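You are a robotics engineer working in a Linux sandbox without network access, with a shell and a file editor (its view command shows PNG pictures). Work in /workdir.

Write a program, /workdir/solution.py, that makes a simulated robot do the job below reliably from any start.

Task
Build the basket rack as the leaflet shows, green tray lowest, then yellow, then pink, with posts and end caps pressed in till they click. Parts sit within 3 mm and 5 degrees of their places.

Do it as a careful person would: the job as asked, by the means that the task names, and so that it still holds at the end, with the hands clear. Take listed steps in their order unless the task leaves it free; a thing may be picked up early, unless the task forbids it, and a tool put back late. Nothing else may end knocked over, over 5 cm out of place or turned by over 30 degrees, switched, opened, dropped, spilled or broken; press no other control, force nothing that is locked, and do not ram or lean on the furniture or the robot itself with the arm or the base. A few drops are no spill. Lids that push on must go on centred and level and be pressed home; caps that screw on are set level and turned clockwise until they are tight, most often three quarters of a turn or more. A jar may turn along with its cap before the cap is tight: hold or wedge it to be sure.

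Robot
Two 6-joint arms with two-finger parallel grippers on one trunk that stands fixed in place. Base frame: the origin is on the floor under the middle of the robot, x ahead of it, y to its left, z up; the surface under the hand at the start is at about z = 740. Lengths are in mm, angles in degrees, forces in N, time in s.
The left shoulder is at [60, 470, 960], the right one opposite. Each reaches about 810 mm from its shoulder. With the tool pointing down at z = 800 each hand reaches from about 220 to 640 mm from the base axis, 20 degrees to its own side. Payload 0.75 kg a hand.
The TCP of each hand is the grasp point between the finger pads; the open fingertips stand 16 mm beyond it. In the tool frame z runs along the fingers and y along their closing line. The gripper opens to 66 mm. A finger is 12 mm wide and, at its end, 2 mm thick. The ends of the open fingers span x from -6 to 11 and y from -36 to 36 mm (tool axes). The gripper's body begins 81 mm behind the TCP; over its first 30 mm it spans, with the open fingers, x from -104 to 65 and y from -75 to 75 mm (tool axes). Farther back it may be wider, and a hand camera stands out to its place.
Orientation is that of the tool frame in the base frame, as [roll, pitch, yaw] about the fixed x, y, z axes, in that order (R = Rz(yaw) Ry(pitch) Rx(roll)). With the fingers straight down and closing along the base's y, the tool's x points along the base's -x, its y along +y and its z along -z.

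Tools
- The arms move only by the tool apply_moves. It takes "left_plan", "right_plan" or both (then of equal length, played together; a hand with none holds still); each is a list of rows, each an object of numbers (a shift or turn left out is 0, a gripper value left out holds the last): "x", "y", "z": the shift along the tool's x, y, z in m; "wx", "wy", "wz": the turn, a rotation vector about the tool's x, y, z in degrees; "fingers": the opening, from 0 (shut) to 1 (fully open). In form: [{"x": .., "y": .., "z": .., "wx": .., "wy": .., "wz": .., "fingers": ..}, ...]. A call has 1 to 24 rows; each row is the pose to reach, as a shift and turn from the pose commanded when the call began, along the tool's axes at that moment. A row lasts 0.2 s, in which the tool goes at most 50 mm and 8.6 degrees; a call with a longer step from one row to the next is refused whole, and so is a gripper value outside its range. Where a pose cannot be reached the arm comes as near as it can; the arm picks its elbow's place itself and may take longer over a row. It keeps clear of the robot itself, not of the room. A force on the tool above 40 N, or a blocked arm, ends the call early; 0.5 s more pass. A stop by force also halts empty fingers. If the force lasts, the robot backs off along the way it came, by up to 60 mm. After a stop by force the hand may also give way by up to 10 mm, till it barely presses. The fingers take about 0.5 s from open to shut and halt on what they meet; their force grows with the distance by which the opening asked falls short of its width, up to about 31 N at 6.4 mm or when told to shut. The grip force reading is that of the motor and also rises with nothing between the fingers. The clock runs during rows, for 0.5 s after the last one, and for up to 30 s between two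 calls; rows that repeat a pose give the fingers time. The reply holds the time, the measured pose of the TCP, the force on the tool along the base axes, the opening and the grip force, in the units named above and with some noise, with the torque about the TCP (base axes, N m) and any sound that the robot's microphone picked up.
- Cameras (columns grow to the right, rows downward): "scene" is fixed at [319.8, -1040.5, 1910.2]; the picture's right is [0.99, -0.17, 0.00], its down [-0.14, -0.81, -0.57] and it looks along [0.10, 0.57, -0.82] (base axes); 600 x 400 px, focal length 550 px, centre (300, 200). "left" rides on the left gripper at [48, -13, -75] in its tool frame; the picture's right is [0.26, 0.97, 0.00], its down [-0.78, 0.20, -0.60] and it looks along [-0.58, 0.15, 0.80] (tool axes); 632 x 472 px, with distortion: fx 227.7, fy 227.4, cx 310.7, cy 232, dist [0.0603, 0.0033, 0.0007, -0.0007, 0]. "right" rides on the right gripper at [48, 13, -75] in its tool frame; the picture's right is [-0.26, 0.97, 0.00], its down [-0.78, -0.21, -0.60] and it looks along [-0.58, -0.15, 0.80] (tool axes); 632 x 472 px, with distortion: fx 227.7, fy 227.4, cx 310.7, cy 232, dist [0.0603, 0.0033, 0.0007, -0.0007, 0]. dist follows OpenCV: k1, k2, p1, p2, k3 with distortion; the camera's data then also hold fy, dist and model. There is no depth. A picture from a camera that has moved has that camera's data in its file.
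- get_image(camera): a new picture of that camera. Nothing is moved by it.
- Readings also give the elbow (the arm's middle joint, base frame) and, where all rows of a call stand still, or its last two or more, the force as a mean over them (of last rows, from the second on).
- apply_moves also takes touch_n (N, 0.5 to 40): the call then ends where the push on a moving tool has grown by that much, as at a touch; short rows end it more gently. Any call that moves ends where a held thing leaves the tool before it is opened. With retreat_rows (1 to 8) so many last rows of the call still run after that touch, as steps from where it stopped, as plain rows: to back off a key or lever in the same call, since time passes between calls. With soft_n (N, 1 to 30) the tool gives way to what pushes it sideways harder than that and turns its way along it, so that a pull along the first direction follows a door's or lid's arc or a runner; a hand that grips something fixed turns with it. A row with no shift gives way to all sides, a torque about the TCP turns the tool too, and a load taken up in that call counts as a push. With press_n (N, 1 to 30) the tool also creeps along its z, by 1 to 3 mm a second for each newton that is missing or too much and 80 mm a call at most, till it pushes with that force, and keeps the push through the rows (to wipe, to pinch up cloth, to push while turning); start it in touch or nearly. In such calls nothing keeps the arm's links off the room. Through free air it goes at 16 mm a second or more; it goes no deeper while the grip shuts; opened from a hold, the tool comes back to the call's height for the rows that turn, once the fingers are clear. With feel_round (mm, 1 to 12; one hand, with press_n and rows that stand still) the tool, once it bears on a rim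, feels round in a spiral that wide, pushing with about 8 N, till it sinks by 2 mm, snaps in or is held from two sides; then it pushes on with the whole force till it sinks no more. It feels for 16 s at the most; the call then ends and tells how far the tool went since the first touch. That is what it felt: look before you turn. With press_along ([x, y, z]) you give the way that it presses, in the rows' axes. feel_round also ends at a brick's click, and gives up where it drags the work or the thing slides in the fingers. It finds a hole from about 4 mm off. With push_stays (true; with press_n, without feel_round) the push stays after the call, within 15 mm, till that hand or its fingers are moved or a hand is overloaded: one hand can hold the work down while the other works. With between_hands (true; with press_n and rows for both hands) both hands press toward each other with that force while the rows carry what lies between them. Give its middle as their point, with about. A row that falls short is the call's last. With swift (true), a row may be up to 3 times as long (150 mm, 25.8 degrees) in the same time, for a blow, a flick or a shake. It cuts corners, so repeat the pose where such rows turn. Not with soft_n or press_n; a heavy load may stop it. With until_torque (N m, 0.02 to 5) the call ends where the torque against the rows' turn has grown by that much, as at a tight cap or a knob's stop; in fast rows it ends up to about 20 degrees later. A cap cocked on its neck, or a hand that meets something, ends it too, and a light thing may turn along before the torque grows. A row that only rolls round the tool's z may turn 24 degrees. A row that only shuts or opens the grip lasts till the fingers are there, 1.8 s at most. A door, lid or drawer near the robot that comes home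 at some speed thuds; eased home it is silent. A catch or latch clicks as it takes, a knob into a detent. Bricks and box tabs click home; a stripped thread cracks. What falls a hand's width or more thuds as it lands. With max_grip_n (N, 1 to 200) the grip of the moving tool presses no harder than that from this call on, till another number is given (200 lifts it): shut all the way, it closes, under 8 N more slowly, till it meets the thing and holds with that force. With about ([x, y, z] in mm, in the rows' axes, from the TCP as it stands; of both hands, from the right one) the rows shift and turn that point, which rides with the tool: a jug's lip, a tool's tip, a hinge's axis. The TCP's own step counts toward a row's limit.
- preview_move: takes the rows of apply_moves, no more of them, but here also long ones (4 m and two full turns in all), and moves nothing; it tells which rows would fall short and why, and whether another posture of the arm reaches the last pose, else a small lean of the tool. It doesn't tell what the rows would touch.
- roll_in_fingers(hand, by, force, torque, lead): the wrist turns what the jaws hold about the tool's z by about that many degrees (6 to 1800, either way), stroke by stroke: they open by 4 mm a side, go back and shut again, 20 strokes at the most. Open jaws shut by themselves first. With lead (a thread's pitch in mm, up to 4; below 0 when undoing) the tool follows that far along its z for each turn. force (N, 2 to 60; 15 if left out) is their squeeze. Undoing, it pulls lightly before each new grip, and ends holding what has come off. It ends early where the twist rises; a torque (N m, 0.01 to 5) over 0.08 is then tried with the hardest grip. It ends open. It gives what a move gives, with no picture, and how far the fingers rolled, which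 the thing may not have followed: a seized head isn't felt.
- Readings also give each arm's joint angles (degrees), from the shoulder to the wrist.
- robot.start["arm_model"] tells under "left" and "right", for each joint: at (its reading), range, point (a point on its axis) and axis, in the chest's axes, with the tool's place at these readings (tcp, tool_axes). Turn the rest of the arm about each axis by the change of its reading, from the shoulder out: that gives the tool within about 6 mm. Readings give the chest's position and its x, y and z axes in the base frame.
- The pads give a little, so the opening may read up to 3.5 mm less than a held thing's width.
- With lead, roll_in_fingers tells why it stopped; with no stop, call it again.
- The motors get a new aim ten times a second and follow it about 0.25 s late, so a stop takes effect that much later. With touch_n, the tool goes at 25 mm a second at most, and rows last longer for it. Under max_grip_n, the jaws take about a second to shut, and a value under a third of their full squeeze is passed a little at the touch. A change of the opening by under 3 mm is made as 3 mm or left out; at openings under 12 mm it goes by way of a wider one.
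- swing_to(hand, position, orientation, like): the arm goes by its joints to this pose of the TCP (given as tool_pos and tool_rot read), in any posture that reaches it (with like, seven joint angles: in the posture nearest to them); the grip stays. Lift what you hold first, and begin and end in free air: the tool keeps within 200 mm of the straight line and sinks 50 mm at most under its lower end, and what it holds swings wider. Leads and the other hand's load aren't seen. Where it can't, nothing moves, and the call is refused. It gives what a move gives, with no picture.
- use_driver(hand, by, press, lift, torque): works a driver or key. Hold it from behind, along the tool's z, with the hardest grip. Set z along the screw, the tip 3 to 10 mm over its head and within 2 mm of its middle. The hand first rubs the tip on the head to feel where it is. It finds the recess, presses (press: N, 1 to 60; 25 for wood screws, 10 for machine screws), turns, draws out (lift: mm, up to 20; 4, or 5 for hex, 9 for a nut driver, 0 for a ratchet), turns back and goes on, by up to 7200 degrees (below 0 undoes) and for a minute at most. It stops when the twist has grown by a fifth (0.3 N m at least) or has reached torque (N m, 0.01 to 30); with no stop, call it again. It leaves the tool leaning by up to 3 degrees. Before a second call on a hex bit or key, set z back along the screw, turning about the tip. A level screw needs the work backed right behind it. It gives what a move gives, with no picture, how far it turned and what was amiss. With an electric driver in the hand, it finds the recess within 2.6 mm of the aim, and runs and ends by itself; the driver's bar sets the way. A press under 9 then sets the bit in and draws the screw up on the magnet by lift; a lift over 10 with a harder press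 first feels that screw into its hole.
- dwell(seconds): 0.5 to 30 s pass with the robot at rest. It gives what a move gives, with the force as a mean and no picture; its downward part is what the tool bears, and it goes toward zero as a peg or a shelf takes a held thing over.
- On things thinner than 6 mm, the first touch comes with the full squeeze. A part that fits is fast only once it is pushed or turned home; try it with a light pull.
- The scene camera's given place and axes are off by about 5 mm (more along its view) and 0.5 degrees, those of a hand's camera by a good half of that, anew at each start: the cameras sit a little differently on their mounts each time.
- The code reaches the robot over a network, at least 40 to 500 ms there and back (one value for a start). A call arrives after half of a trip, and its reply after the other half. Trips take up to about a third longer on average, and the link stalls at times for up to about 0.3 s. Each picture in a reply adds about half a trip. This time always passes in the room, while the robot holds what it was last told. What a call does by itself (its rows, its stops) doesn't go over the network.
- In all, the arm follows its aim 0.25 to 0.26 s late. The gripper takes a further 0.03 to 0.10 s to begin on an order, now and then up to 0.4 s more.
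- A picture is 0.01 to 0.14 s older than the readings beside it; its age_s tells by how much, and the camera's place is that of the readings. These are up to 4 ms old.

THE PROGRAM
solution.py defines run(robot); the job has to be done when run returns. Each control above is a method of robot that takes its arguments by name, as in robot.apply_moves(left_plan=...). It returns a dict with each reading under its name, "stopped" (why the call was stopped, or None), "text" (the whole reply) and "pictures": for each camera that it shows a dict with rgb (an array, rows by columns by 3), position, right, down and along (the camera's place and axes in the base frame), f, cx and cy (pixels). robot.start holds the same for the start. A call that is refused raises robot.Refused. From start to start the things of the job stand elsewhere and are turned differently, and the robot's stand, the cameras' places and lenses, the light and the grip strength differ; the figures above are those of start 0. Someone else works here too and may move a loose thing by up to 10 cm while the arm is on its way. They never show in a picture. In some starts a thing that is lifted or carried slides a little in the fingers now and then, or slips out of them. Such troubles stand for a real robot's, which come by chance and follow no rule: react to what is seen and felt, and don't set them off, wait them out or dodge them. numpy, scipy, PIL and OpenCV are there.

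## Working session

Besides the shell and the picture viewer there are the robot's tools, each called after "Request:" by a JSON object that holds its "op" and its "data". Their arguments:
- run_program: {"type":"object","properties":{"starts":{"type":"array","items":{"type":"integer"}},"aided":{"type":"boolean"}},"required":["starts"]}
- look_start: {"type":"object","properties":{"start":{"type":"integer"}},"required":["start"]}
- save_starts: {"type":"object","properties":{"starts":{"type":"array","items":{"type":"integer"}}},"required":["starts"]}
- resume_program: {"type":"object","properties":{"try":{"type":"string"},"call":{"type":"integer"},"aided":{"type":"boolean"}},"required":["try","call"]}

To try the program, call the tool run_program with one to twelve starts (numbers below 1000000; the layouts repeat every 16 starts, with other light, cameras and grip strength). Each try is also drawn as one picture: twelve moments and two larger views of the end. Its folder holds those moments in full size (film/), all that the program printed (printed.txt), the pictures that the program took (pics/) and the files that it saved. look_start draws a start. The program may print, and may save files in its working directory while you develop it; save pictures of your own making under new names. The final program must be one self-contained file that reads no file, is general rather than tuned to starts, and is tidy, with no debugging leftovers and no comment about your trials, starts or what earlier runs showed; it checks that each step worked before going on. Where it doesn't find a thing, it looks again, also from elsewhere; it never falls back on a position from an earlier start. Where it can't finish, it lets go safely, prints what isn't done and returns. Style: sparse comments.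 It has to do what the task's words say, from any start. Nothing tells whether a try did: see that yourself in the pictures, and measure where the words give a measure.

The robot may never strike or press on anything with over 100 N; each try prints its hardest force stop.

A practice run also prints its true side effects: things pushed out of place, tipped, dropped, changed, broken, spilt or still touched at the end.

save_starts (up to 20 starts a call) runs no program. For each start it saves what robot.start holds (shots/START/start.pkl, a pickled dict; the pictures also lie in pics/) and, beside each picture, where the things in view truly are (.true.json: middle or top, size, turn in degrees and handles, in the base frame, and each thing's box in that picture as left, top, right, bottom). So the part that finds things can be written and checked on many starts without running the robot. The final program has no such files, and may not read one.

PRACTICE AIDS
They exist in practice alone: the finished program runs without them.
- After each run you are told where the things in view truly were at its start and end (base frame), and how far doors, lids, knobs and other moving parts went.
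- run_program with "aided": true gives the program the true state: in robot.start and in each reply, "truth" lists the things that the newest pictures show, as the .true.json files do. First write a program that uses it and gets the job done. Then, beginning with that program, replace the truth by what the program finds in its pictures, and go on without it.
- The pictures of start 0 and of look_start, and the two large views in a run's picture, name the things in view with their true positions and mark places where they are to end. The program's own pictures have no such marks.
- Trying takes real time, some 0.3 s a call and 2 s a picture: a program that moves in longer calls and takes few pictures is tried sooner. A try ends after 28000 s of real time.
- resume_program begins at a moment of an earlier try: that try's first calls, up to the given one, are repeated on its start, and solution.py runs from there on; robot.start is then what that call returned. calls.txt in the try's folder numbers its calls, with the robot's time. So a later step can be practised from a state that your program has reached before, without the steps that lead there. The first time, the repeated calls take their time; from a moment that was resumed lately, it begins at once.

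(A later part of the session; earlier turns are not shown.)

```bash
cd /workdir && cat dev/plan.py dev/world.py
```

```text
def block(lo,hi,step):
    G=np.stack(np.meshgrid(*[np.linspace(a,b,int((b-a)/step)+2) for a,b in zip(lo,hi)]),-1).reshape(-1,len(lo))
    return G[((G==lo)|(G==hi)).any(1)]
def finger_points():
    Z=[17.5,14,10,6,2,-3,-9,-16,-24,-33,-44,-55]; at=[-55,-40,-20,0,17.5]; P=[]
    for z in Z:
        x0,x1,t=(np.interp(z,at,f) for f in ([-28,-22,-14,-6.5,-1.5],[27,23,17,11,7.5],[26,23,18,10,2]))
        P+=[[x,y,z] for x in np.linspace(x0,x1,3 if z<8 else 2) for y in (0,t)]
    return np.array(P)
JAW=finger_points(); TIPS=np.array([[-1.5,0,17.5],[7.5,0,17.5]])
def tube(r,zs,n=10): return np.array([[r*np.cos(t),r*np.sin(t),z] for z in zs for t in np.arange(n)*2*np.pi/n])
BODY={h:np.vstack([block([-27,-75,-100],[20,75,-73],18),block([-20,-50,-73],[20,50,-58],20),block([30,0,-98],[66,26,-72],16)*[1,s,1],
                   block([-110,-21,-135],[-45,21,-83],20),tube(38,range(-120,-250,-20))]) for h,s in (('right',1),('left',-1))}
def jaws(w): J=JAW+[0,w/2,0]; return np.vstack([J,J*[1,-1,1]])
TRAY=[([0,0,4.5],[122,72,4.5])]+[b for s in (-1,1) for b in (([0,80*s,13],[90,8,13]),([131*s,0,22],[9,88,22]),([114*s,76,22],[26,12,22]),([114*s,-76,22],[26,12,22]))]
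TRAY_SKIN=np.array([[u,v,z] for z in (0,22,44) for u in np.linspace(-140,140,21) for v in np.linspace(-88,88,13) if z==0 or abs(u)==140 or abs(v)==88])
TRAY_SKIN[(np.abs(TRAY_SKIN[:,:2])==[140,88]).all(1),:2]*=[.97,.955]
SOCKETS=np.array([[u,v,44] for u in (-126.2,126.2) for v in (-73.9,73.9)]); TIER=112.; SPIGOT=7.25
def frame(a): e=basis(a); return np.column_stack([e[0],e[1],a])
def slab(p,R,c,half,give=0): return p+R@c,R,half,False,give
def rod(c,a,r,long,give=0): return c,frame(a),[r,1e3,long/2],True,give
def solid_of(part,give=0):
    return rod(part.c,part.a,10.5 if part.kind=='post' else 11,part.long,give)
def skin_of(kind,o,a): return o+tube(10.5,np.linspace(0,85,8) if kind=='post' else (0,10,20),6)@frame(a).T
class Room:
    """Boxes and cylinders that the hand has to keep clear of."""
    def __init__(s,solids): s.c,s.R,s.half,s.round,s.give=[np.array(t) for t in zip(*solids)]; s.size=np.abs(s.R*np.where(s.half>500,s.half[:,:1],s.half)[:,None]).sum(2)
    def gap(s,P,most=20):
        k=((s.c+s.size+most>P.min(0))&(s.c-s.size-most<P.max(0))).all(1)
        if not k.any(): return most
        q=np.abs((P-s.c[k,None])@s.R[k]); r=s.round[k]; q[r,:,0]=np.hypot(q[r,:,0],q[r,:,1]); q-=s.half[k,None]
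        d=np.sqrt((np.maximum(q,0)**2).sum(2))+np.minimum(q.max(2),0)
        return min(most,(d.min(1)+s.give[k]).min())
    def hand(s,h,p,R,w,load=None,fingers=True):
        """Least clearance of the hand and its load; the body needs 5 mm more than the fingers."""
        B=BODY[h]@R.T+p; g=min(s.gap(B,25),B[:,2].min()-TABLE)-5
        if fingers and g>-5: g=min(g,s.gap(jaws(w)@R.T+p))
        if load is not None and g>-5: g=min(g,s.gap(load@R.T+p))
        return g
    def posture(s,arm,q,w,load=None):
        """Least clearance of the whole arm, and the height of its lowest point."""
        p,R=fkx(arm.h,q,arm.x); low=(jaws(w) if load is None else np.vstack([jaws(w),load]))@R[2]
        return np.array([min(s.hand(arm.h,p,R,w,load),s.gap(forearm(arm.h,q),55)-35),low.min()+p[2]])
def forearm(h,q):
    return SH[h]+(Ry(q[1]+A1)[:,2]*L1+np.arange(0,L2+1,30)[:,None]*Ry(q[1]+q[2])[:,2])@Rz(q[0]).T
def bearing(d): return np.degrees(np.arctan2(d[1],d[0]))
def flat(t,z=TABLE): return np.array([t[0],t[1],z]),Rz(t[2])
def plan_of(p,R): return np.array([p[0],p[1],bearing(R[:,0])])
def raised(arm,q,dz):
    p,R=fkx(arm.h,q,arm.x)
    for pull in (0,.3,.6,1):
        t=arm.solve(p+UP*dz-Rz(q[0])[:,0]*dz*pull,R)
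        if t is not None and np.abs(t-q).max()<60: return t
def route(arm,room,start,goal,w,load=None):
    """Joint path that keeps clear and high, save where it leaves the start and nears the goal."""
    ends=[(fk(arm.h,q)[0],room.posture(arm,q,w,load)-[1.5,4]) for q in (start,goal)]; known={}
    def clear(a,b):
        key=a.tobytes()+b.tobytes()
        if key not in known:
            n=int(max(np.abs(b-a)*[1,1,.8,.4,.4,.4])/2)+1
            known[key]=all((room.posture(arm,q,w,load)>=np.min([[16,TABLE+100]]+[g+.2*np.linalg.norm(fk(arm.h,q)[0]-p) for p,g in ends],0)).all()
                           for q in (a+(b-a)*i/n for i in range(1,n+1)))
        return known[key]
    ups=[[[]]+[[t] for t in (raised(arm,q,dz) for dz in (50,110,190)) if t is not None] for q in (start,goal)]
    drawn=[np.array([q[0],-25,85,0,100,q[5]]) for q in (start,goal)]
    ways=[[start]+a+mid+b+[goal] for a in ups[0] for b in ups[1] for mid in ([],[np.mean(drawn,0)],drawn)]
    for way in sorted(ways,key=lambda way:np.linalg.norm(np.diff(way,axis=0)*[1,1,1,.4,.4,.2],axis=1).sum()):
        if all(clear(a,b) for a,b in zip(way,way[1:])): return way[1:]
def squeeze(gap): return np.inf if gap<-1.5 else .05*max(0,8-gap)**2
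def hold_R(a,r,lean,flip):
    """Tool axes for a round part with axis a, gripped from the side opposite r; lean 0 is from its top."""
    c,s=np.cos(np.radians(lean)),np.sin(np.radians(lean)); z=r*s-a*c; x=(a*s+r*c)*(1 if flip else -1)
    return np.array([x,[z[1]*x[2]-z[2]*x[1],z[2]*x[0]-z[0]*x[2],z[0]*x[1]-z[1]*x[0]],z]).T
def grip_pose(part,g):
    r=unit(g['r']-part.a*(g['r']@part.a)); R=hold_R(part.a,r,g['lean'],g['flip']); at=part.o+g['along']*part.a
    if part.kind=='cap' and part.a[2]>-.7: p=at+r-R@TIPS[(TIPS@R.T@part.a).argmin()]
    elif abs(part.a[2])>.7 and part.kind=='post': p=at-R@[3,0,3]
    else:
        p=at-R@[3,0,8]; p=p+r*(g['deep']-((p+TIPS@R.T-at)@r).max())
    return p+R[:,1]*g.get('aside',0),R
def grip_styles(part):
    """Ways to hold a part, each with the variants that clutter may call for."""
    if abs(part.a[2])>.7:
        down=part.a[2]<0; along=(68 if part.kind=='post' else 8.75) if not down else (17 if part.kind=='post' else 11)
        for lean in ((130,140) if down else (25,35,45,55,62)):
            for flip in (0,1):
                for az in range(0,360,15):
                    yield abs(lean-45)/20*(not down)+2*flip,dict(r=Rz(az)[:,0],lean=lean,flip=flip,along=along,deep=6,rise=False),[(0,34,0),(.5,27,0)]
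        return
    for lean in (50,60,68,90,112):
        for flip in (0,1):
            for side,deep in ((0,8.5),(0,5.5),(10,6.5),(-10,6.5),(18,4.7),(-18,4.7)):
                for along in ((58,44,70,30) if part.kind=='post' else (8.5,)):
                    cost=2*flip+abs(lean-57)/25+(8.5-deep)*.3+abs(side)/25+abs(along-58)/15*(part.kind=='post')
                    yield cost,dict(r=rv(side*part.a)@-UP,lean=lean,flip=flip,along=along,deep=deep,rise=True),[(0,34,0),(.4,26,0),(1,26,3),(1,26,-3)]
def way_in(g,p,R):
    """Where the hand looks from, and where it starts its last approach."""
    back=-unit(g['r']) if g['rise'] else -R[:,2]
    return p+back*38+UP*(25 if g['rise'] else 35)-unit(R[:,2]*[1,1,0]+1e-9)*15,p+back*38
def try_grip(arm,room,part,g,variants):
    p,R=grip_pose(part,g); look,pre=way_in(g,p,R); Q=[arm.solve(t,R) for t in (p,pre,look,p+UP*45)]
    if any(q is None for q in Q) or np.ptp(Q,axis=0).max()>45: return None
    best=None
    for extra,w,aside in variants:
        if best and extra>=best[0]: break
        t=p+R[:,1]*aside
        if part.kind=='post' or abs(part.a[2])<.7:
            if (jaws(w)@R[2]).min()+t[2]<part.c[2]-9.6 and g['rise']: continue
        gap=room.hand(arm.h,t,R,w)
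        for s in (t+(pre-p)*.3,pre,look):
            if gap>-1.5: gap=min(gap,room.hand(arm.h,s,R,w))
        cost=extra+squeeze(gap)
        if cost<(best[0] if best else np.inf): best=cost,dict(g,w=w,aside=aside,gap=gap,q=Q[2])
    return best and (best[0]+max(map(strain,Q[:2])),best[1])
def held_as(part,g):
    p,R=grip_pose(part,dict(g,aside=0)); return Part(part.kind,R.T@(part.o-p),R.T@part.a)
def turns(held,a):
    """Tool axes that point a held part along a, all the way round it."""
    R=frame(a)@frame(held.a).T
    return [rv(a*t)@R for t in range(0,360,10)]
def seat_way(held,H,R):
    p=H-R@held.o; back=unit(R[:,2]*[1,1,0]+1e-9)
    return p-UP*SPIGOT,p+UP*14,p+UP*45-back*55,p-R[:,2]*38+UP*8
def plan_seat(arm,room,held,H,limit=np.inf):
    out=[]
    for R in turns(held,UP):
        way=seat_way(held,H,R); q=arm.solve(way[0],R)
        if q is None: continue
        Q=[q]+[arm.solve(p,R) for p in way[1:]]
        if any(t is None for t in Q) or np.ptp(Q,axis=0).max()>60: continue
        out.append((strain(q)+strain(Q[1])*.5+strain(Q[2])*.3,len(out),R,way,Q[2]))
    best=limit,None,None
    for cost,_,R,way,q in sorted(out):
        if cost>=best[0]: break
        gap=room.hand(arm.h,way[0],R,32,fingers=held.kind=='post')
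        for p in way[2:]:
            if gap>-1.5: gap=min(gap,room.hand(arm.h,p,R,32))
        if cost+squeeze(gap-3)<best[0]: best=cost+squeeze(gap-3),R,q
    return best
def plan_grip(arm,room,part,then=None,limit=np.inf):
    """Cheapest grip on a part, counting what then(held) asks for the way on."""
    best=limit,None; later={}
    for cost,g,variants in sorted(grip_styles(part),key=lambda t:t[0]):
        if cost>=best[0]: break
        key=g['lean'],g['flip'],g['along'],g['deep']
        if cost+later.get(key,0)>=best[0]: continue
        found=try_grip(arm,room,part,g,variants)
        if not found: continue
        if key not in later: later[key]=then(held_as(part,g)) if then else 0
        if cost+found[0]+later[key]<best[0]: best=cost+found[0]+later[key],dict(found[1],variants=variants)
    return best
class RimGrip:
    """A grip on a tray's rim, as the tray's pose in the tool frame. To lift, the tilted fingers lock against a short wall; to drag, they only pinch."""
    def __init__(s,side,lean,drag,along=0):
        edge=np.array([along,-82.5,26] if side%180 else [along,-134.7,44.2]); tilt,deep=(8,11) if drag else (31,33)
        T=Rz(side+90); X=rv([tilt,0,0]); R=X@toolR(180 if lean>0 else 0,abs(lean)); t=-X[:,2]
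        p=edge-R@[3,0,0]; p=p+R[:,2]*(deep-((p+TIPS@R.T-edge)@t).max())/(R[:,2]@t)
        s.p,s.R,s.drag,s.pivot,s.w=-R.T@p,(T@R).T,drag,T@edge,24 if drag else 30
    def tool(s,p,R): Rt=R@s.R.T; return p-Rt@s.p,Rt
    def tray(s,p,R): return p+R@s.p,R@s.R
    def skin(s): return TRAY_SKIN@s.R.T+s.p
def rim_way(grip,pose):
    p,R=grip.tool(*pose); return [p,p-R[:,2]*22,p-R[:,2]*48,p-R[:,2]*48+UP*35],R
def rim_cost(arm,room,grip,pose):
    """Cost of coming to a tray's rim or leaving it."""
    way,R=rim_way(grip,pose); Q=[arm.solve(t,R) for t in way]
    if any(q is None for q in Q) or np.ptp(Q,axis=0).max()>50: return np.inf
    return squeeze(min(room.hand(arm.h,t,R,grip.w) for t in way))+max(map(strain,Q[:2]))
def haul(arm,room,grip,start,goal):
    """Cost and joint path that take a held tray, kept level, from start to goal."""
    skin=grip.skin(); a,b=plan_of(*start),plan_of(*goal); b[2]=a[2]+(b[2]-a[2]+180)%360-180; best=np.inf,None
    low=max(start[0][2],goal[0][2]); heights=[low+1] if grip.drag else [max(low+dz,TABLE+40) for dz in (4,45,75,120)]
    for i,z in enumerate(heights):
        for pull in (0,-20,20,-50,50) if grip.drag else (0,50,110,-50):
            extra=.3*i+abs(pull)/100
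            if extra>=best[0]: continue
            corners=[flat(t,z) for t in (a,(a+b)/2-[pull,0,0],b)]
            legs=[arm.trace([grip.tool(*t) for t in leg],20) for leg in ([start,corners[0]],corners,[corners[2],goal])]
            if any(leg is None for leg in legs): continue
            across,down=([room.posture(arm,q,12,skin)[0] for q in leg[1:]] for leg in legs[1:])
            Q=legs[0]+legs[1][1:]+legs[2][1:]; cost=extra+squeeze(min(min(across)-8*(not grip.drag),*down))+.5*max(map(strain,Q))
            if cost<best[0]: best=cost,Q
    return best

COLOURS=('green','yellow','pink')
def rect_gap(t,P,half=(140,88)):
    u,v=local(t,P[...,0],P[...,1]); return np.hypot(np.maximum(abs(u)-half[0],0),np.maximum(abs(v)-half[1],0))
def rect_edge(t,half=(140,88)): return block([-half[0],-half[1]],half,15)@Rz(t[2])[:2,:2].T+t[:2]
def over(x,a,scale): return max(0,(x-a)/scale)**2
def spans(P): return np.array([np.hypot(*(P[...,:2]-SH[h][:2]).T) for h in SH])
class World:
    """What is known of the things on the table, and the choice of the next move."""
    def __init__(s,arms):
        s.arms=arms; s.trays={}; s.loose=[]; s.seated=set(); s.top=0; s.holders=[]; s.leaflet=None; s.edges=None; s.site=None
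    @property
    def rack(s): return plan_of(*s.trays[COLOURS[s.top]])
    @property
    def kind(s): return 'cap' if s.top==2 else 'post'
    def socket(s,k): p,R=s.trays[COLOURS[s.top]]; return p+R@SOCKETS[k]
    def vacant(s): return [k for k in range(4) if (s.top,k) not in s.seated]
    def place_tray(s,colour,p,R):
        n=COLOURS.index(colour); s.trays[colour]=p,R
        if n<=s.top:
            for i in range(s.top+1):
                if i!=n: s.trays[COLOURS[i]]=flat(plan_of(p,R),p[2]+(i-n)*TIER)
    def room(s,skip=(),tiers=0,extra=()):
        """The things in the way; with tiers, as they will be when the rack has so many trays and their posts."""
        S=list(extra)+[slab(*flat(t),[0,0,12],[100,17,12]) for t in s.holders]+[slab(*flat(t),[0,0,1],[115,17,1]) for t in s.holders]
        if s.leaflet is not None:
            p,R=flat(s.leaflet); S+=[slab(p,R@Ry(26),[20,0,148],[20,212,152],-8),slab(p,R,[130,0,60],[75,212,60],-8)]
        trays,seated=s.trays,s.seated
        if tiers: trays={**trays,**{COLOURS[n]:flat(s.site,TABLE+n*TIER) for n in range(tiers)}}; seated=[(n,k) for n in range(min(tiers,2)) for k in range(4)]
        S+=[slab(p,R,c,half) for colour,(p,R) in trays.items() if colour not in skip for c,half in TRAY]
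        for n,k in seated:
            p,R=trays[COLOURS[n]]; S.append(solid_of(Part('cap' if n==2 else 'post',p+R@SOCKETS[k]-UP*SPIGOT,UP)))
        S+=[solid_of(p) for p in s.loose if p not in skip and not (tiers>1 and p.kind=='post' and (p.a[2]>.7 or COLOURS[2] in skip))]
        return Room(S)
    def fixed_gap(s,t):
        """Room between a tray at t and the holders, the leaflet and the table's edges."""
        E=rect_edge(t); near,right,left=s.edges
        gaps=[rect_gap(h,E,(115,17)).min() for h in s.holders]+[E[:,0].min()-near,near+680-E[:,0].max(),E[:,1].min()-right+8,left-E[:,1].max()+8]
        if s.leaflet is not None: gaps.append(rect_gap(s.leaflet+np.r_[Rz(s.leaflet[2])[:2,0]*100,0],E,(100,212)).min()-8)
        return min(gaps)
    def part_gap(s,t,part): return rect_gap(t,part.o+part.a*np.linspace(0,part.long,5)[:,None]).min()-11
    def tray_gap(s,t,other): return rect_gap(t,np.vstack([rect_edge(other),other[:2]])).min()
    def site_cost(s,t):
        p,R=flat(t); rims=spans(p+np.array([[-135,0,0],[135,0,0]])@R.T).min(1)
        cost=sum(over(d,680,25) for d in spans(p+SOCKETS@R.T).min(0))+sum(over(d,630,30) for d in rims)+over(-s.fixed_gap(t),-45,25)+over(t[1]+450,s.edges[2],10)
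        cost+=sum(2.5*(g<8)+.4*(g<45) for g in (s.part_gap(t,part) for part in s.loose))
        return cost+sum(2*(s.tray_gap(t,plan_of(*s.trays[c]))<15) for c in COLOURS[1:])
    def choose_site(s):
        sites=[np.array([x,y,-90.]) for x in np.arange(460,700,10) for y in np.arange(-160,120,10)]
        best=min((t for t in sites if s.fixed_gap(t)>12),key=s.site_cost,default=s.rack)
        s.site=best if s.site_cost(best)+2<s.site_cost(s.rack) else s.rack
    def plan_fetch(s,parts,sockets):
        """Cheapest way to take one of the parts straight to one of the sockets: cost, arm, part, grip."""
        ranks=sorted((p for p in s.loose if p.kind==s.kind),key=lambda p:p.c[1]); best=12,None; room=s.room(); seats={}
        def onward(arm,held):
            key=arm.h,held.o.round().tobytes(),held.a.round(2).tobytes()
            if key not in seats: seats[key]=s.plan_socket(arm,held,sockets,room)[0]
            return seats[key]
        for part in parts:
            for arm in s.arms:
                leftish=(ranks.index(part)+.5)/len(ranks); bias=2*(1-leftish if arm.h=='left' else leftish)
                if np.hypot(*(part.c-SH[arm.h])[:2])>790: continue
                cost,g=plan_grip(arm,s.room([part]),part,lambda held:onward(arm,held),best[0]-bias)
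                if g: best=cost+bias,(arm,part,g)
        return best[1]
    def plan_socket(s,arm,held,sockets,room):
        best=np.inf,None
        for k in sockets:
            if np.hypot(*(s.socket(k)-SH[arm.h])[:2])<790:
                cost,R,q=plan_seat(arm,room,held,s.socket(k),best[0])
                if R is not None: best=cost,(k,R,q)
        return best
    def far_first(s):
        return sorted(s.vacant(),key=lambda k:-spans(s.socket(k)).min())
    def hemmed_in(s):
        """Parts that no hand could take once the rack stands."""
        return [p for p in s.loose if s.part_gap(s.site,p)<130 and not any(plan_grip(arm,s.room([p],3),p,limit=5)[1] for arm in s.arms)]
    def plan_lay(s,arm,held,taker,skip=()):
        """A clear spot to lay a held part down where the arm taker can take it well: cost, tool pose, part."""
        near,right,left=s.edges; room=s.room(skip); later=s.room(skip,3); spots=[]
        for x in np.arange(near+50,near+400,15):
            for y in np.arange(right+80,left-60,20):
                c=np.array([x,y,TABLE+11]); far=max(np.hypot(*(c-SH[a.h])[:2]) for a in (arm,taker)); close=np.hypot(*(c-SH[arm.h])[:2])
                gap=min(room.gap(c[None],80),rect_gap(s.site,c)-50,x-near)
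                if far<680 and gap>28: spots.append((over(far,480,100)+over(-close,-380,80)+over(-gap,-80,30),len(spots),c))
        best=np.inf,None; down=np.cross(held.a,[0,1,0]); down=unit(down*np.sign(down[2]))
        for cost,_,c in sorted(spots)[:40]:
            if cost>=best[0]: break
            if held.kind=='cap' and held.a[2]<0: ways=[(R,Part('cap',c-UP*11,UP)) for R in turns(held,UP)[::2]]
            else:
                axes=[Rz(az)[:,0] for az in range(0,360,20)]; own=np.column_stack([held.a,down,np.cross(held.a,down)])
                ways=[(np.column_stack([a,-UP,np.cross(a,-UP)])@own.T,Part(held.kind,c-a*held.long/2,a)) for a in axes]
            for R,part in ways:
                p=part.o-R@held.o; p[2]=max(p[2],TABLE+1.5-(jaws(21)@R[2]).min()); Q=[arm.solve(t,R) for t in (p,p+UP*60)]
                if any(q is None for q in Q) or np.ptp(Q,axis=0).max()>45: continue
                skin=skin_of(part.kind,part.o,part.a); gap=min(room.gap(skin,40),skin[:,0].min()-near)
                total=cost+strain(Q[0])+squeeze(gap-14)+squeeze(room.hand(arm.h,p,R,34)-4)
                if total<best[0]:
                    more,g=plan_grip(taker,later,part,limit=min(4,best[0]-total))
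                    if g: best=total+more,(p,R,part)
        return best
    def plan_relay(s,parts,taker=None):
        """Cheapest way to lay one of the parts down in a better place: arm, part, grip, taker."""
        best=20,None
        for part in parts:
            for arm in s.arms:
                to=taker or arm; lays={}
                def onward(held):
                    key=round(np.degrees(np.arccos(held.a[2]))),held.a[0]>0
                    if key not in lays: lays[key]=s.plan_lay(arm,held,to,[part])[0]
                    return lays[key]
                if np.hypot(*(part.c-SH[arm.h])[:2])>790: continue
                cost,g=plan_grip(arm,s.room([part]),part,onward,best[0])
                if g: best=cost,(arm,part,g,to)
        return best[1]
    def perch(s,colour): return flat(s.site,TABLE+COLOURS.index(colour)*TIER+32)
    def plan_carry(s,colour,goal,start=None,room=None,limit=12):
        """Cheapest way to take a tray to a goal: cost, (arm, grip, goal)."""
        start=start or s.trays[colour]; room=room or s.room([colour]); best=limit,None
        grips=[(1+.4*(abs(lean)>20),RimGrip(side,lean,False)) for side in (0,180) for lean in (20,-20,35,-35)]
        if max(start[0][2],goal[0][2])<TABLE+5:
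            grips+=[(.3+abs(along)/100+abs(lean)/100,RimGrip(side,lean,True,along)) for side in (0,90,180,270) for lean in (5,-5,30,-30) for along in (0,40,-40)]
        options=[]
        for arm in s.arms:
            for extra,grip in grips:
                for end in (goal,(goal[0],goal[1]@Rz(180))):
                    turn=np.linalg.norm(to_rv(start[1].T@end[1]))
                    if turn<(100 if grip.drag else 150): options.append((extra+turn/90,len(options),arm,grip,end))
        for cost,_,arm,grip,end in sorted(options):
            for pose in (start,end):
                if cost<best[0]: cost+=rim_cost(arm,room,grip,pose)
            if cost<best[0]: cost+=haul(arm,room,grip,start,end)[0]
            if cost<best[0]: best=cost,(arm,grip,end)
        return best
    def plan_shift(s,colour,avoid=()):
        """A move of a tray to a clear place from which it can be lifted onto the rack."""
        now=plan_of(*s.trays[colour]); others=[plan_of(*s.trays[c]) for c in COLOURS if c!=colour]+[s.site]; goals=[]
        square=now[2]-(now[2]+180)%180+90
        for yaw in {now[2],square,(now[2]+square)/2}:
            for dx in range(-240,121,15):
                for dy in range(-240,241,15):
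                    t=np.array([now[0]+dx,now[1]+dy,yaw]); p,R=flat(t); rim=spans(p+np.array([[-135,0,0],[135,0,0]])@R.T).min()
                    cost=np.hypot(dx,dy)/150+abs(yaw-square)/60+over(rim,560,40)+over(-rim,-400,40)
                    if cost>8 or np.hypot(dx,dy)<30: continue
                    gap=min(s.fixed_gap(t),*(s.tray_gap(t,o)-4 for o in others))
                    if gap>2: gap=min([gap]+[s.part_gap(t,part) for part in s.loose])
                    if gap>2: goals.append((cost+over(-gap,-35,16),len(goals),t))
        best=np.inf,None; tried=[]; later=s.room([colour],COLOURS.index(colour))
        for cost,_,t in sorted(goals):
            if cost+2>=best[0] or len(tried)>14: break
            if any(np.abs(t-o).max()<25 for o in tried): continue
            tried.append(t); then,onward=s.plan_carry(colour,s.perch(colour),flat(t),later)
            first,move=s.plan_carry(colour,flat(t)) if onward else (0,None)
            if move and cost+first+then<best[0]: best=cost+first+then,move
        return best[1]
    def next_move(s):
        """The next thing to do, as the name of a Job method and its arguments."""
        if s.top==0 and not s.seated:
            if s.site is None: s.choose_site()
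            if np.hypot(*(s.site-s.rack)[:2])>15:
                for colour in COLOURS[1:]:
                    if s.tray_gap(s.site,plan_of(*s.trays[colour]))<10:
                        move=s.plan_shift(colour)
                        if move: return 'take_tray',colour,*move
                move=s.plan_relay([p for p in s.loose if s.part_gap(s.site,p)<6])
                if move: return 'relay',*move
                move=s.plan_carry('green',flat(s.site))[1]
                if move: return 'take_tray','green',*move
        s.site=s.rack; order=s.far_first(); parts=[p for p in s.loose if p.kind==s.kind]; urgent=s.hemmed_in() if s.top<2 else []
        first=[p for p in urgent if p in parts]
        for k in order:
            move=s.plan_fetch(first,[k])
            if not move and len(order)-order.index(k)<=2:
                move=s.plan_relay(urgent)
                if move: return 'relay',*move
            move=move or s.plan_fetch(parts,[k])
            if move: return 'fetch',*move,k
            taker=min(s.arms,key=lambda a:np.linalg.norm(s.socket(k)-SH[a.h])); move=s.plan_relay(parts,taker)
            if move: return 'relay',*move
        if order or s.top==2: return None
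        move=s.plan_relay(urgent)
        if move: return 'relay',*move
        colour=COLOURS[s.top+1]; move=s.plan_carry(colour,s.perch(colour))[1] or s.plan_shift(colour)
        return move and ('take_tray',colour,*move)
```

```bash
cd /workdir && cat dev/vis.py dev/grid.py dev/rev.py dev/find.py
```

```text
class View:
    def __init__(s,pic):
        s.rgb=np.asarray(pic['rgb']); s.h,s.w=s.rgb.shape[:2]
        s.K=np.array([[pic['f'],0,pic['cx']],[0,pic.get('fy',pic['f']),pic['cy']],[0,0,1.]])
        s.dist=np.array(pic.get('dist',np.zeros(5)),float)
        s.p,R=cam_of(pic); u,_,v=np.linalg.svd(R); s.R=u@v
    def rays(s,px):
        n=cv2.undistortPointsIter(np.asarray(px,float).reshape(-1,1,2)+OFF,s.K,s.dist,None,None,(3,30,1e-9)).reshape(-1,2)
        return np.column_stack([n,np.ones(len(n))])
    def pix(s,c):
        c=np.asarray(c,float); z=np.maximum(c[...,2],1e-3); x=np.clip(c[...,0]/z,-3,3); y=np.clip(c[...,1]/z,-3,3); r=x*x+y*y
        k1,k2,p1,p2,k3=s.dist; g=1+r*(k1+r*(k2+r*k3))
        return np.stack([s.K[0,0]*(x*g+2*p1*x*y+p2*(r+2*x*x))+s.K[0,2]-OFF, s.K[1,1]*(y*g+p1*(r+2*y*y)+2*p2*x*y)+s.K[1,2]-OFF],-1)
    def proj(s,P): return s.pix((np.asarray(P,float)-s.p)@s.R)
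    def onplane(s,px,z):
        d=s.rays(px)@s.R.T; return s.p+d*((z-s.p[2])/d[:,2])[:,None]
OFF=0.5
def rect(v,x0,x1,y0,y1,z,k=4,pose=None):
    X,Y=np.meshgrid(np.arange(x0,x1,1/k),np.arange(y1,y0,-1/k)); P=np.stack([X,Y,0*X+z],-1)
    u=(v.proj(P) if pose is None else v.pix(P@pose[1].T+pose[0])).astype(np.float32)
    return cv2.remap(v.rgb,u[...,0],u[...,1],cv2.INTER_CUBIC)

from scipy.spatial import cKDTree
from scipy.optimize import least_squares
from scipy import ndimage as ndi
PITCH=np.array([13.9,13.23]); GRID_Z=9.0
CHAN={'green':np.array([-.4,1,0]),'yellow':np.array([.8,.2,-.2]),'pink':np.array([.7,-1,1.3])}
def cell_kind(i,j):
    a,b=np.abs(i),np.abs(j+.5)
    k=np.where((a<=8)&(b<5)&~((a==0)&(b<1))&(a+b<12),2,0)
    return np.where((k==2)&(a+b>11),1,k)
def cell_xyz(ij): return np.column_stack([ij[:,0]*PITCH[0],(ij[:,1]+.5)*PITCH[1],np.full(len(ij),GRID_Z)])
def grid_blobs(v,colour,p,R,k=2.0,half=(170,120)):
    U,V=np.meshgrid(np.arange(-half[0],half[0],1/k),np.arange(-half[1],half[1],1/k))
    c=(np.stack([U,V,0*U+GRID_Z],-1)@R.T+p-v.p)@v.R
    px=v.pix(c).astype(np.float32)
    ch=v.rgb.astype(np.float32)@CHAN[colour].astype(np.float32)
    a=cv2.remap(ch,px[...,0],px[...,1],cv2.INTER_CUBIC,borderValue=0); a[c[...,2]<10]=0
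    a=cv2.GaussianBlur(a,(0,0),.5*k)
    n=int(11*k)|1
    top=cv2.morphologyEx(a,cv2.MORPH_CLOSE,np.ones((n,n),np.uint8))
    d=(top-a)/np.maximum(top,25)
    peak=cv2.dilate(d,np.ones((n,n),np.uint8))
    m=(d>.5*peak)&(peak>.2)&(top>25)
    cnt,lab,st,cen=cv2.connectedComponentsWithStats(m.astype(np.uint8),connectivity=4)
    w=np.clip(d/np.maximum(peak,.01)-.35,0,.4); lab2=cv2.dilate(lab.astype(np.float32),np.ones((3,3),np.uint8)).astype(int)
    W=np.bincount(lab2.ravel(),w.ravel(),cnt)+1e-9
    u=np.bincount(lab2.ravel(),(w*U).ravel(),cnt)/W; vv=np.bincount(lab2.ravel(),(w*V).ravel(),cnt)/W
    ar=st[:,4]/k/k; ok=(ar>14)&(ar<90)&(st[:,2]<12.5*k)&(st[:,3]<12.5*k)&(st[:,4]>.5*st[:,2]*st[:,3]); ok[0]=False
    uv=np.column_stack([u,vv])[ok]
    rays=(np.column_stack([uv,np.full(len(uv),GRID_Z)])@R.T+p-v.p)@v.R
    return uv,rays/rays[:,2:],ar[ok],(a,top,d,m)
def lattice(uv):
    tree=cKDTree(uv); pr=tree.query_pairs(18,output_type='ndarray'); d=uv[pr[:,1]]-uv[pr[:,0]]
    d=d[np.hypot(*d.T)>10]
    if len(d)<12: return None
    ang=np.angle(np.exp(4j*np.arctan2(d[:,1],d[:,0])).sum())/4; L=np.median(np.hypot(*d.T))
    B=np.array([[np.cos(ang),np.sin(ang)],[-np.sin(ang),np.cos(ang)]])*L
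    best={}; seen=set()
    for s in range(len(uv)):
        if s in seen: continue
        cells={(0,0):s}; used={s}; todo=[((0,0),B)]
        while todo:
            c,b=todo.pop(0)
            for ax,sg in ((0,1),(0,-1),(1,1),(1,-1)):
                nc=(c[0]+sg*(ax==0),c[1]+sg*(ax==1))
                if nc in cells: continue
                e,t=tree.query(uv[cells[c]]+sg*b[ax])
                if e<2.6 and t not in used:
                    nb=b.copy(); nb[ax]=.6*b[ax]+.4*sg*(uv[t]-uv[cells[c]]); cells[nc]=t; used.add(t); todo.append((nc,nb))
        seen|=used
        if len(cells)>len(best): best=cells
    if len(best)<12: return None
    return np.array(list(best.keys())),np.array(list(best.values()))
def fit_pose(v,X,rays,p,R,it=8):
    Rc,pc=v.R.T@R,v.R.T@(p-v.p)
    for n in range(it):
        Y=X@Rc.T; c=Y+pc; z=c[:,2:]; e=(rays[:,:2]-c[:,:2]/z)
        Jp=np.zeros((len(X),2,3)); Jp[:,0,0]=Jp[:,1,1]=1/z[:,0]; Jp[:,:,2]=-c[:,:2]/z**2
        J=np.concatenate([Jp,np.cross(Y[:,None,:],Jp)],2)
        r=np.hypot(*e.T)*z[:,0]; w=z[:,0]/np.sqrt(1+(r/max(.3,2*np.median(r)))**4)
        Jw=(J*w[:,None,None]).reshape(-1,6); x=np.linalg.lstsq(Jw,(e*w[:,None]).ravel(),rcond=None)[0]
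        pc=pc+x[:3]; Rc=Rot.from_rotvec(x[3:]).as_matrix()@Rc
    return v.R@pc+v.p,v.R@Rc,r
HULL=np.array([[[-141,-89,17],[141,89,27]],[[-128,-79,6],[128,79,27]],[[88,-89,-1],[141,89,45]],[[-141,-89,-1],[-88,89,45]]],float)
FLANGE=np.array([[u,s*84,26] for s in (-1,1) for u in range(-80,81,8)]+[[s*135,w,44] for s in (-1,1) for w in range(-64,65,8)],float)
def outline_misses(v,colour,p,R,shifts):
    own=v.kinds[...,KINDS.index(colour)]>128; bare=(v.kinds[...,KINDS.index('wood')]>128)&(unhidden(v)>0)
    px=np.argwhere(own[2::4,2::4])[:,::-1]*4+2
    if len(px)==0: return np.zeros(len(shifts))
    d=v.rays(px)@v.R.T@R; d[np.abs(d)<1e-9]=1e-9; out=[]
    o=R.T@(v.p-p); far=(26-o[2])/d[:,2]; area=np.clip(far,0,400)**2*16/v.K[0,0]**2; close=(np.abs(o+d*far[:,None])[:,:2]<[215,160]).all(1)
    for s in shifts:
        o=R.T@(v.p-p)+s; t=(HULL[:,:,None]-o)/d
        hit=(t.max(1).min(2)>np.maximum(t.min(1).max(2),0)).any(0)
        c=(FLANGE-o)@R.T@v.R; u=np.round(v.pix(c)).astype(int); u=u[(c[:,2]>15)&(u>=0).all(1)&(u<[v.w,v.h]).all(1)]
        out.append(area[~hit&close].sum()/60+.5*(bare&~own)[u[:,1],u[:,0]].sum())
    return np.array(out)
def find_grid(v,colour,p,R,sure=40,pivot=(0,0,0)):
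    c0=p+R@pivot
    uv,rays,ar,_=grid_blobs(v,colour,p,R)
    lat=lattice(uv) if len(uv)>=12 else None
    if lat is None: return None
    ij,idx=lat; ij=ij+np.round(np.mean(uv[idx]/PITCH-[0,.5]-ij,0)).astype(int)
    p,R,r=fit_pose(v,cell_xyz(ij),rays[idx],p,R)
    uv,rays,ar,(a,top,d,m)=grid_blobs(v,colour,p,R)
    ij=np.round(uv/PITCH-[0,.5]).astype(int); ok=np.hypot(*(uv-cell_xyz(ij)[:,:2]).T)<1.5
    ij,rays,ar=ij[ok],rays[ok],ar[ok]
    if len(ij)<12: return None
    I,J=[g.ravel() for g in np.meshgrid(np.arange(-11,12),np.arange(-8,8))]
    c=np.round((cell_xyz(np.column_stack([I,J]))[:,:2]+[170,120])*2).astype(int)
    u=np.round(v.proj(cell_xyz(np.column_stack([I,J]))@R.T+p)).astype(int).clip(0,[v.w-1,v.h-1])
    solid=(d[c[:,1],c[:,0]]<.1)&(a[c[:,1],c[:,0]]>.55*np.median(top[m]))&(v.kinds[u[:,1],u[:,0],KINDS.index(colour)]>128)&(unhidden(v)[u[:,1],u[:,0]]>0)
    D=np.array([(i,j) for i in range(-5,6) for j in range(-5,6)]); S=np.column_stack([D*PITCH,0*D[:,0]])
    cost=np.array([3.*(cell_kind(*(ij+e).T)==0).sum()+(cell_kind(I[solid]+e[0],J[solid]+e[1])==2).sum()*.5 for e in D])
    cost+=((p+(pivot-S)@R.T-c0)**2).sum(1)/sure**2
    few=np.argsort(cost)[:12]
    cost=cost[few]+outline_misses(v,colour,p,R,S[few])
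    best=few[cost.argmin()]; ij=ij+D[best]; p=p-R@S[best]
    ok=(cell_kind(*ij.T)==2)
    if ok.sum()<12: return None
    p,R,r=fit_pose(v,cell_xyz(ij[ok]),rays[ok],p,R)
    return dict(p=p,R=R,n=int(ok.sum()),res=float(np.median(r)),margin=float(np.diff(np.sort(cost)[:2])[0]),cost=cost.min())

POST=([(7.25,0),(7.25,10.45),(85.1,10.45),(85.1,0)],[(0,0),(0,7),(1.7,8.2),(7.25,8.2),(7.25,0)])
CAP=([(7.25,0),(7.25,11),(15,11),(18,9.5),(20.2,6),(21,0)],POST[1])
def basis(a):
    e=unit(np.cross(a,[0,0,1.] if abs(a[2])<.9 else [1.,0,0])); return e,np.cross(a,e)
def contour(profile,o,a,eye,step=1.5):
    d=eye-o; zc=d@a; e1=d-zc*a; rho=max(np.linalg.norm(e1),1e-6); e1=e1/rho; e2=np.cross(a,e1)
    P=np.array(profile,float); D=np.diff(P,axis=0); nr,nz=D[:,0],-D[:,1]
    phi=np.arccos(np.clip((nr*P[:-1,1]+nz*(P[:-1,0]-zc))/(np.maximum(nr,1e-9)*rho),-1,1))
    S=[]
    for k in range(len(D)):
        if 0<phi[k]<np.pi:
            n=int(np.ceil(np.hypot(*D[k])/step)); t=(np.arange(n)+.5)/n
            S+=[(*(P[k]+u*D[k]),phi[k],*D[k],0) for u in t]
        if k+1<len(D):
            w=phi[k+1]-phi[k]; n=int(np.ceil(abs(w)*P[k+1,1]/step*1.5))
            S+=[(*P[k+1],phi[k]+w*(i+.5)/n,0,0,1) for i in range(n)]
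    S=np.array(S); S=np.vstack([S,S*[1,1,-1,1,1,1]]); c,s=np.cos(S[:,2:3]),np.sin(S[:,2:3]); r=c*e1+s*e2
    X=o+S[:,:1]*a+S[:,1:2]*r; T=S[:,3:4]*a+S[:,4:5]*r+S[:,5:6]*(c*e2-s*e1)
    m=np.cross(X-eye,T); m/=np.linalg.norm(m,axis=1)[:,None]
    return X,m*np.sign(((X-X.mean(0))*m).sum(1))[:,None]
def outline(shape,o,a,eye,step=1.5):
    C=[contour(p,o,a,eye,step) for p in shape]
    if len(C)==1: return C[0]
    keep=[((C[i][0]-eye)@C[1-i][1].T).max(1)>.25 for i in (0,1)]
    return np.vstack([c[0][k] for c,k in zip(C,keep)]),np.vstack([c[1][k] for c,k in zip(C,keep)])
TINT=np.array([[.58,.58,.58],[1.4,-1.4,0],[.8,.8,-1.6]],np.float32)
def strips(v,u,n,reach):
    if not hasattr(v,'tint'): v.tint=cv2.GaussianBlur(v.rgb.astype(np.float32),(0,0),.5)@TINT.T
    t=np.arange(-reach-1,reach+1.01,.5); side=n[:,::-1]*[1,-1]; S=0
    for k in (-1,0,1):
        g=((u+k*side)[:,None]+t[:,None]*n[:,None]).astype(np.float32)
        S=S+cv2.remap(v.tint,g[...,0],g[...,1],cv2.INTER_CUBIC,borderMode=cv2.BORDER_REPLICATE)/3
    return t[1:-1],np.linalg.norm(S[:,2:]-S[:,:-2],axis=2),S
def edges(v,pc,Rc,X,m,reach):
    u=v.pix((X-pc)@Rc); n=v.pix((X+.1*m-pc)@Rc)-u; k=np.linalg.norm(n,axis=1)*10; n/=k[:,None]/10
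    t,g,S=strips(v,u,n,reach); mid=g[:,1:-1]
    sc=np.where((mid>=g[:,:-2])&(mid>g[:,2:]),np.minimum(mid,40)**.7,0)*np.exp(-.5*(t[1:-1]/(.8*reach))**2)
    j=sc.argmax(1)+1; i=np.arange(len(j)); l,c,r=g[i,j-1],g[i,j],g[i,j+1]
    d=t[j]+.25*np.clip((l-r)/np.minimum(l-2*c+r,-1e-6),-1,1)
    ok=(sc.max(1)>0)&(u>3).all(1)&(u<[v.w-4,v.h-4]).all(1)&(((X-pc)@Rc[:,2])>15)
    return d,np.where(ok,np.clip((c-3)/12,0,1),0),k,u,n
def fit_round(shape,o,a,cams,sig=(3,3,3),tilt=5,pivot=0,reach=(8,5,3,2,2),keep=None,bias=.1,show=None):
    c0=o+pivot*a; a0=a; B=np.array(basis(a0)); x=np.zeros(6); W=np.zeros((6,6))
    W[:3,:3]=np.diag(1/np.array(sig,float)**2) if np.ndim(sig)==1 else np.linalg.inv(sig)
    W[3:5,3:5]=np.eye(2)/np.radians(tilt)**2 if np.ndim(tilt)==0 else B@np.linalg.inv(tilt)@B.T; W[5,5]=1/bias**2
    for R in reach:
        c=c0+x[:3]; a=Rot.from_rotvec(x[3:5]@B).apply(a0); J=[]; E=[]; G=[]; T=[]
        for v,pc,Rc in cams:
            X,m=outline(shape,c-pivot*a,a,pc)
            d,w,k,u,n=edges(v,pc,Rc,X,m,R)
            if keep is not None: s=keep(v,u,X); X,m,d,w,k,u,n=[t[s] for t in (X,m,d,w,k,u,n)]
            J.append(np.column_stack([np.column_stack([m,np.cross(X-c,m)@B.T])*k[:,None],np.ones(len(k))])); E.append(d-x[5]); G.append(w); T.append(abs(m@a)>.35)
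            if show is not None and R==reach[-1]: show[id(v)]=(u,n,d,w)
        J,E,G=np.vstack(J),np.concatenate(E),np.concatenate(G); dx=np.zeros(6)
        for s in np.geomspace(R/2,max(.35,R/8),5):
            r=E-J@dx; w=G/(1+(r/s)**2)**2; H=J.T@(J*w[:,None])+W
            dx=np.linalg.solve(H,J.T@(w*E)-W@x)
        x+=dx
    a=Rot.from_rotvec(x[3:5]@B).apply(a0); r=E-J@dx; hit=G*(np.abs(r)<.8); T=np.concatenate(T)
    return dict(o=c0+x[:3]-pivot*a,a=a,bias=x[5],good=hit.sum()/(len(r)+1),ends=hit[T].sum()/(T.sum()+1),n=len(r))

FINGER=np.array([[x,y,z] for z,x0,x1,t in ((18.5,-3,9,3),(0,-8,12,11),(-20,-16,19,19),(-40,-23,24,24),(-55,-29,28,27),(-68,-29,28,27)) for x in (x0,x1) for y in (-1,t)],float)
MAPX,MAPY=np.meshgrid(np.arange(200,1000,2.),np.arange(-880,560,2.),indexing='ij')
def ramp(x,a,b): return np.clip((x-a)/(b-a),0,1)
def unhidden(v):
    if not hasattr(v,'open'):
        m=np.ones((v.h,v.w),np.uint8); p,R=v.tool
        for s in (1,-1):
            u=v.proj(((FINGER+[0,v.width/2,0])*[1,s,1])@R.T+p).clip(-3000,3000)
            cv2.fillConvexPoly(m,cv2.convexHull(u.astype(np.int32)),0)
        v.open=m
    return v.open
def mask_out(v,P):
    hull=cv2.convexHull(v.proj(P).clip(-3000,3000).round().astype(np.int32))
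    cv2.fillConvexPoly(unhidden(v),hull,0); cv2.polylines(unhidden(v),[hull],True,0,4)
def tones(rgb):
    L=np.log(rgb.astype(np.float32)+4); return np.stack([L[...,0]-L[...,1],L[...,1]-L[...,2],L[...,1]],-1)
def wood_tone(views):
    T=np.vstack([tones(v.rgb[::4,::4])[unhidden(v)[::4,::4]>0] for v in views]); t=np.array([.24,.36,4.8])
    for r in (.16,.1,.06): t=np.median(T[(np.hypot(*(T[:,:2]-t[:2]).T)<r)&(T[:,2]>4.2)],0)
    return t.astype(np.float32)
KINDS=('green','yellow','pink','white','pale','tan','wood')
def kinds(v,wood):
    a,b,l=np.moveaxis(tones(cv2.GaussianBlur(v.rgb,(0,0),.7))-wood,-1,0); lit=ramp(l,-1.1,-.8); gold=b-.7*a; mild=ramp(a,-.42,-.34)*lit
    pale=ramp(a,-.07,-.13)*ramp(b,.04,-.03)*mild
    K=[ramp(a,-.35,-.48)*lit,ramp(a,-.02,-.08)*ramp(gold,.16,.22)*mild,ramp(a,-.08,0)*ramp(b,-.15,-.25)*lit,
       pale*ramp(b,-.04,-.12)*ramp(l,-.05,.25),pale,ramp(gold,.02,.08)*ramp(gold,.28,.2)*ramp(a,-.22,-.17)*ramp(l,-.1,.15),ramp(a,-.13,-.07)*ramp(abs(b),.18,.12)*lit]
    return (np.stack(K,-1)*255).astype(np.uint8)
def top_map(views,z,names,X=MAPX,Y=MAPY):
    S=0; W=0; P=np.stack([X,Y,0*X+z],-1).astype(np.float32); ch=[KINDS.index(n) for n in names]
    for v in views:
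        d=P-v.p.astype(np.float32); c=d@v.R.astype(np.float32); u=v.pix(c).astype(np.float32); r=np.linalg.norm(d,axis=2)
        w=cv2.remap(unhidden(v),u[...,0],u[...,1],cv2.INTER_NEAREST)*(c[...,2]>30)*ramp(-d[...,2]/r,.4,.8)*(200/r)**2
        S=S+cv2.remap(np.ascontiguousarray(v.kinds[...,ch]),u[...,0],u[...,1],cv2.INTER_LINEAR).reshape(*X.shape,-1)*w[...,None]/255; W=W+w
    return np.moveaxis(S/(W[...,None]+.02),-1,0).astype(np.float32),W

def box(a,b,du=0): return lambda u,v:(abs(u-du)<=a)&(abs(v)<=b)
def disc(r): return lambda u,v:np.hypot(u,v)<=r
def match(M,inner,outer,size,angles=(0,),against=1,step=2):
    """How well a shape fits at each cell of a map, and at which turn."""
    X,Y=np.meshgrid(*[np.arange(-(size//step),size//step+1)*step]*2,indexing='ij'); S=[]
    for t in np.radians(angles):
        u,v=X*np.cos(t)+Y*np.sin(t),Y*np.cos(t)-X*np.sin(t); i=inner(u,v); o=outer(u,v)&~i
        S.append(cv2.filter2D(M,-1,(i/i.sum()-against*o/o.sum()).astype(np.float32),borderType=cv2.BORDER_CONSTANT))
    return np.max(S,0),np.asarray(angles)[np.argmax(S,0)]
def peak(S,A,X,Y):
    k=np.unravel_index(S.argmax(),S.shape); return S[k],np.array([X[k],Y[k],A[k]],float)
def local(t,X,Y):
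    c,s=np.cos(np.radians(t[2])),np.sin(np.radians(t[2])); return (X-t[0])*c+(Y-t[1])*s,(Y-t[1])*c-(X-t[0])*s
def rough_tray(views,colour,z=TABLE):
    X,Y=MAPX[::2,::2],MAPY[::2,::2]; M=top_map(views,z+18,[colour],X,Y)[0][0]
    return peak(*match(M,box(138,86),box(156,104),190,np.arange(0,180,4),.7,4),X,Y)
def furniture(views):
    """The table's near, right and left edges, the leaflet's foot and the two holders."""
    (wood,white),W=top_map(views,TABLE+2,['wood','white']); x,y=MAPX[:,0],MAPY[0]
    step=lambda f:np.convolve(f,np.r_[np.ones(10),-np.ones(10)],'same')[10:-10]
    near=x[10:][step(wood[x<450][:,abs(y+150)<400].mean(1)).argmax()]; s=step(wood[(x>near+10)&(x<near+150)].mean(0)); y=y[10:-10]
    edges=near,y[y<-500][s[y<-500].argmax()],y[y>200][s[y>200].argmin()]
    white=white*(MAPX>near+200)
    score,leaflet=peak(*match(white[::2,::2],box(6,210,6),box(14,222,-2),226,np.arange(-40,41,2),1,4),MAPX[::2,::2],MAPY[::2,::2])
    tan=top_map(views,TABLE+24,['tan'])[0][0]*(MAPX>near)*(MAPY>edges[1])*(MAPY<edges[2]); holders=[]
    bar=lambda u,v:box(100,17)(u,v)&(np.hypot(u%55-27.5,v)>12)
    S,A=match(tan,bar,box(110,27),116,np.arange(80,101,1))
    for _ in range(2):
        s,t=peak(S,A,MAPX,MAPY); holders.append(t); S[box(215,60)(*local(t,MAPX,MAPY))]=0
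    return edges,leaflet if score>.4 else None,holders
def seen_in(views,c,n=5):
    out=[]
    for v in views:
        d=(c-v.p)@v.R; u=np.round(v.pix(d)).astype(int)
        if d[2]>30 and (u>12).all() and (u<[v.w-12,v.h-12]).all() and unhidden(v)[u[1],u[0]]: out.append((np.linalg.norm(d)**2/(v.p[2]-c[2]+1e-6),len(out),v))
    return [v for d,_,v in sorted(out) if d>0][:n]
def in_sight(floor=0):
    def keep(v,u,X):
        u=np.round(u).astype(int).clip(0,[v.w-1,v.h-1]); return (unhidden(v)[u[:,1],u[:,0]]>0)&(X[:,2]>floor)&((u>3)&(u<[v.w-4,v.h-4])).all(1)
    return keep
class Part:
    def __init__(s,kind,o,a,good=1):
        s.kind,s.o,s.a,s.good=kind,np.array(o,float),unit(a),good; s.shape,s.long=(POST,85.1) if kind=='post' else (CAP,21.)
    @property
    def c(s): return s.o+s.a*s.long/2
    def __repr__(s): return f'{s.kind}{s.c.round().astype(int)}{s.a.round(2).tolist()}:{s.good:.2f}'
    def refit(s,views,sig=(3,3,1),tilt=3,reach=(6,4,3,2)):
        V=seen_in(views,s.c+s.a*s.long*.3*(s.a[2]>.7))
        if not V: return Part(s.kind,s.o,s.a,0)
        floor=s.o[2]+28 if s.kind=='post' and s.a[2]>.7 else 0
        f=fit_round(s.shape,s.o,s.a,[(v,v.p,v.R) for v in V],sig,tilt,s.long/2,reach,in_sight(floor))
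        return Part(s.kind,f['o'],f['a'],f['good'])
    def turned(s): return Part(s.kind,s.o+s.a*s.long,-s.a,s.good)
    def covers(s,X,Y,r):
        t=np.clip((X-s.c[0])*s.a[0]+(Y-s.c[1])*s.a[1],-s.long/2+6,s.long/2-6); return np.hypot(X-s.c[0]-t*s.a[0],Y-s.c[1]-t*s.a[1])<r
def find_parts(views,free,X=MAPX,Y=MAPY,z=TABLE):
    parts=[]
    pale=top_map(views,z+87,['pale'],X,Y)[0][0]; low=top_map(views,z+60,['pale'],X,Y)[0][0]
    S,A=match(pale,disc(9),lambda u,v:(np.hypot(u,v)>13)&disc(19)(u,v),20,against=.7); S*=free*ramp(cv2.blur(low,(5,5)),.15,.4)
    while S.max()>.55:
        s,t=peak(S,A,X,Y); S[np.hypot(X-t[0],Y-t[1])<18]=0; p=Part('post',[t[0],t[1],z+3],UP).refit(views,(3,3,2),1); p.s=s
        if s+p.good>1.25 and p.good>.45: parts.append(p)
    white=top_map(views,z+11,['white'],X,Y)[0][0]
    S,A=match(white,box(41,8),lambda u,v:box(50,17)(u,v)&~box(44,12)(u,v),54,np.arange(0,180,5),.6); S*=free
    while S.max()>.5:
        s,t=peak(S,A,X,Y); a=Rz(t[2])[:,0]; S[np.hypot(X-t[0],Y-t[1])<12]=0
        body=box(41,8)(*local(t,X,Y))
        if white[body].mean()<.7: continue
        p=Part('post',np.r_[t[:2],z+10.5]-42.5*a,a).refit(views,(3,3,1.5),3)
        two=[q.refit(views,(3,3,1.5),3,(4,3,2)) for q in (p,p.turned())]; p=max(two,key=lambda q:q.good); p.s=s; p.m=abs(two[0].good-two[1].good)
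        if p.good>.3: parts.append(p); white[p.covers(X,Y,13)]=0; S[p.covers(X,Y,17)]=0
    S,A=match(white,disc(9),lambda u,v:(np.hypot(u,v)>14)&disc(20)(u,v),20); S*=free
    while S.max()>.5:
        s,t=peak(S,A,X,Y); S[np.hypot(X-t[0],Y-t[1])<18]=0; p=Part('cap',[t[0],t[1],z],UP).refit(views,(3,3,1),2); p.s=s
        if s+p.good>1.1: parts.append(p)
    return parts
```

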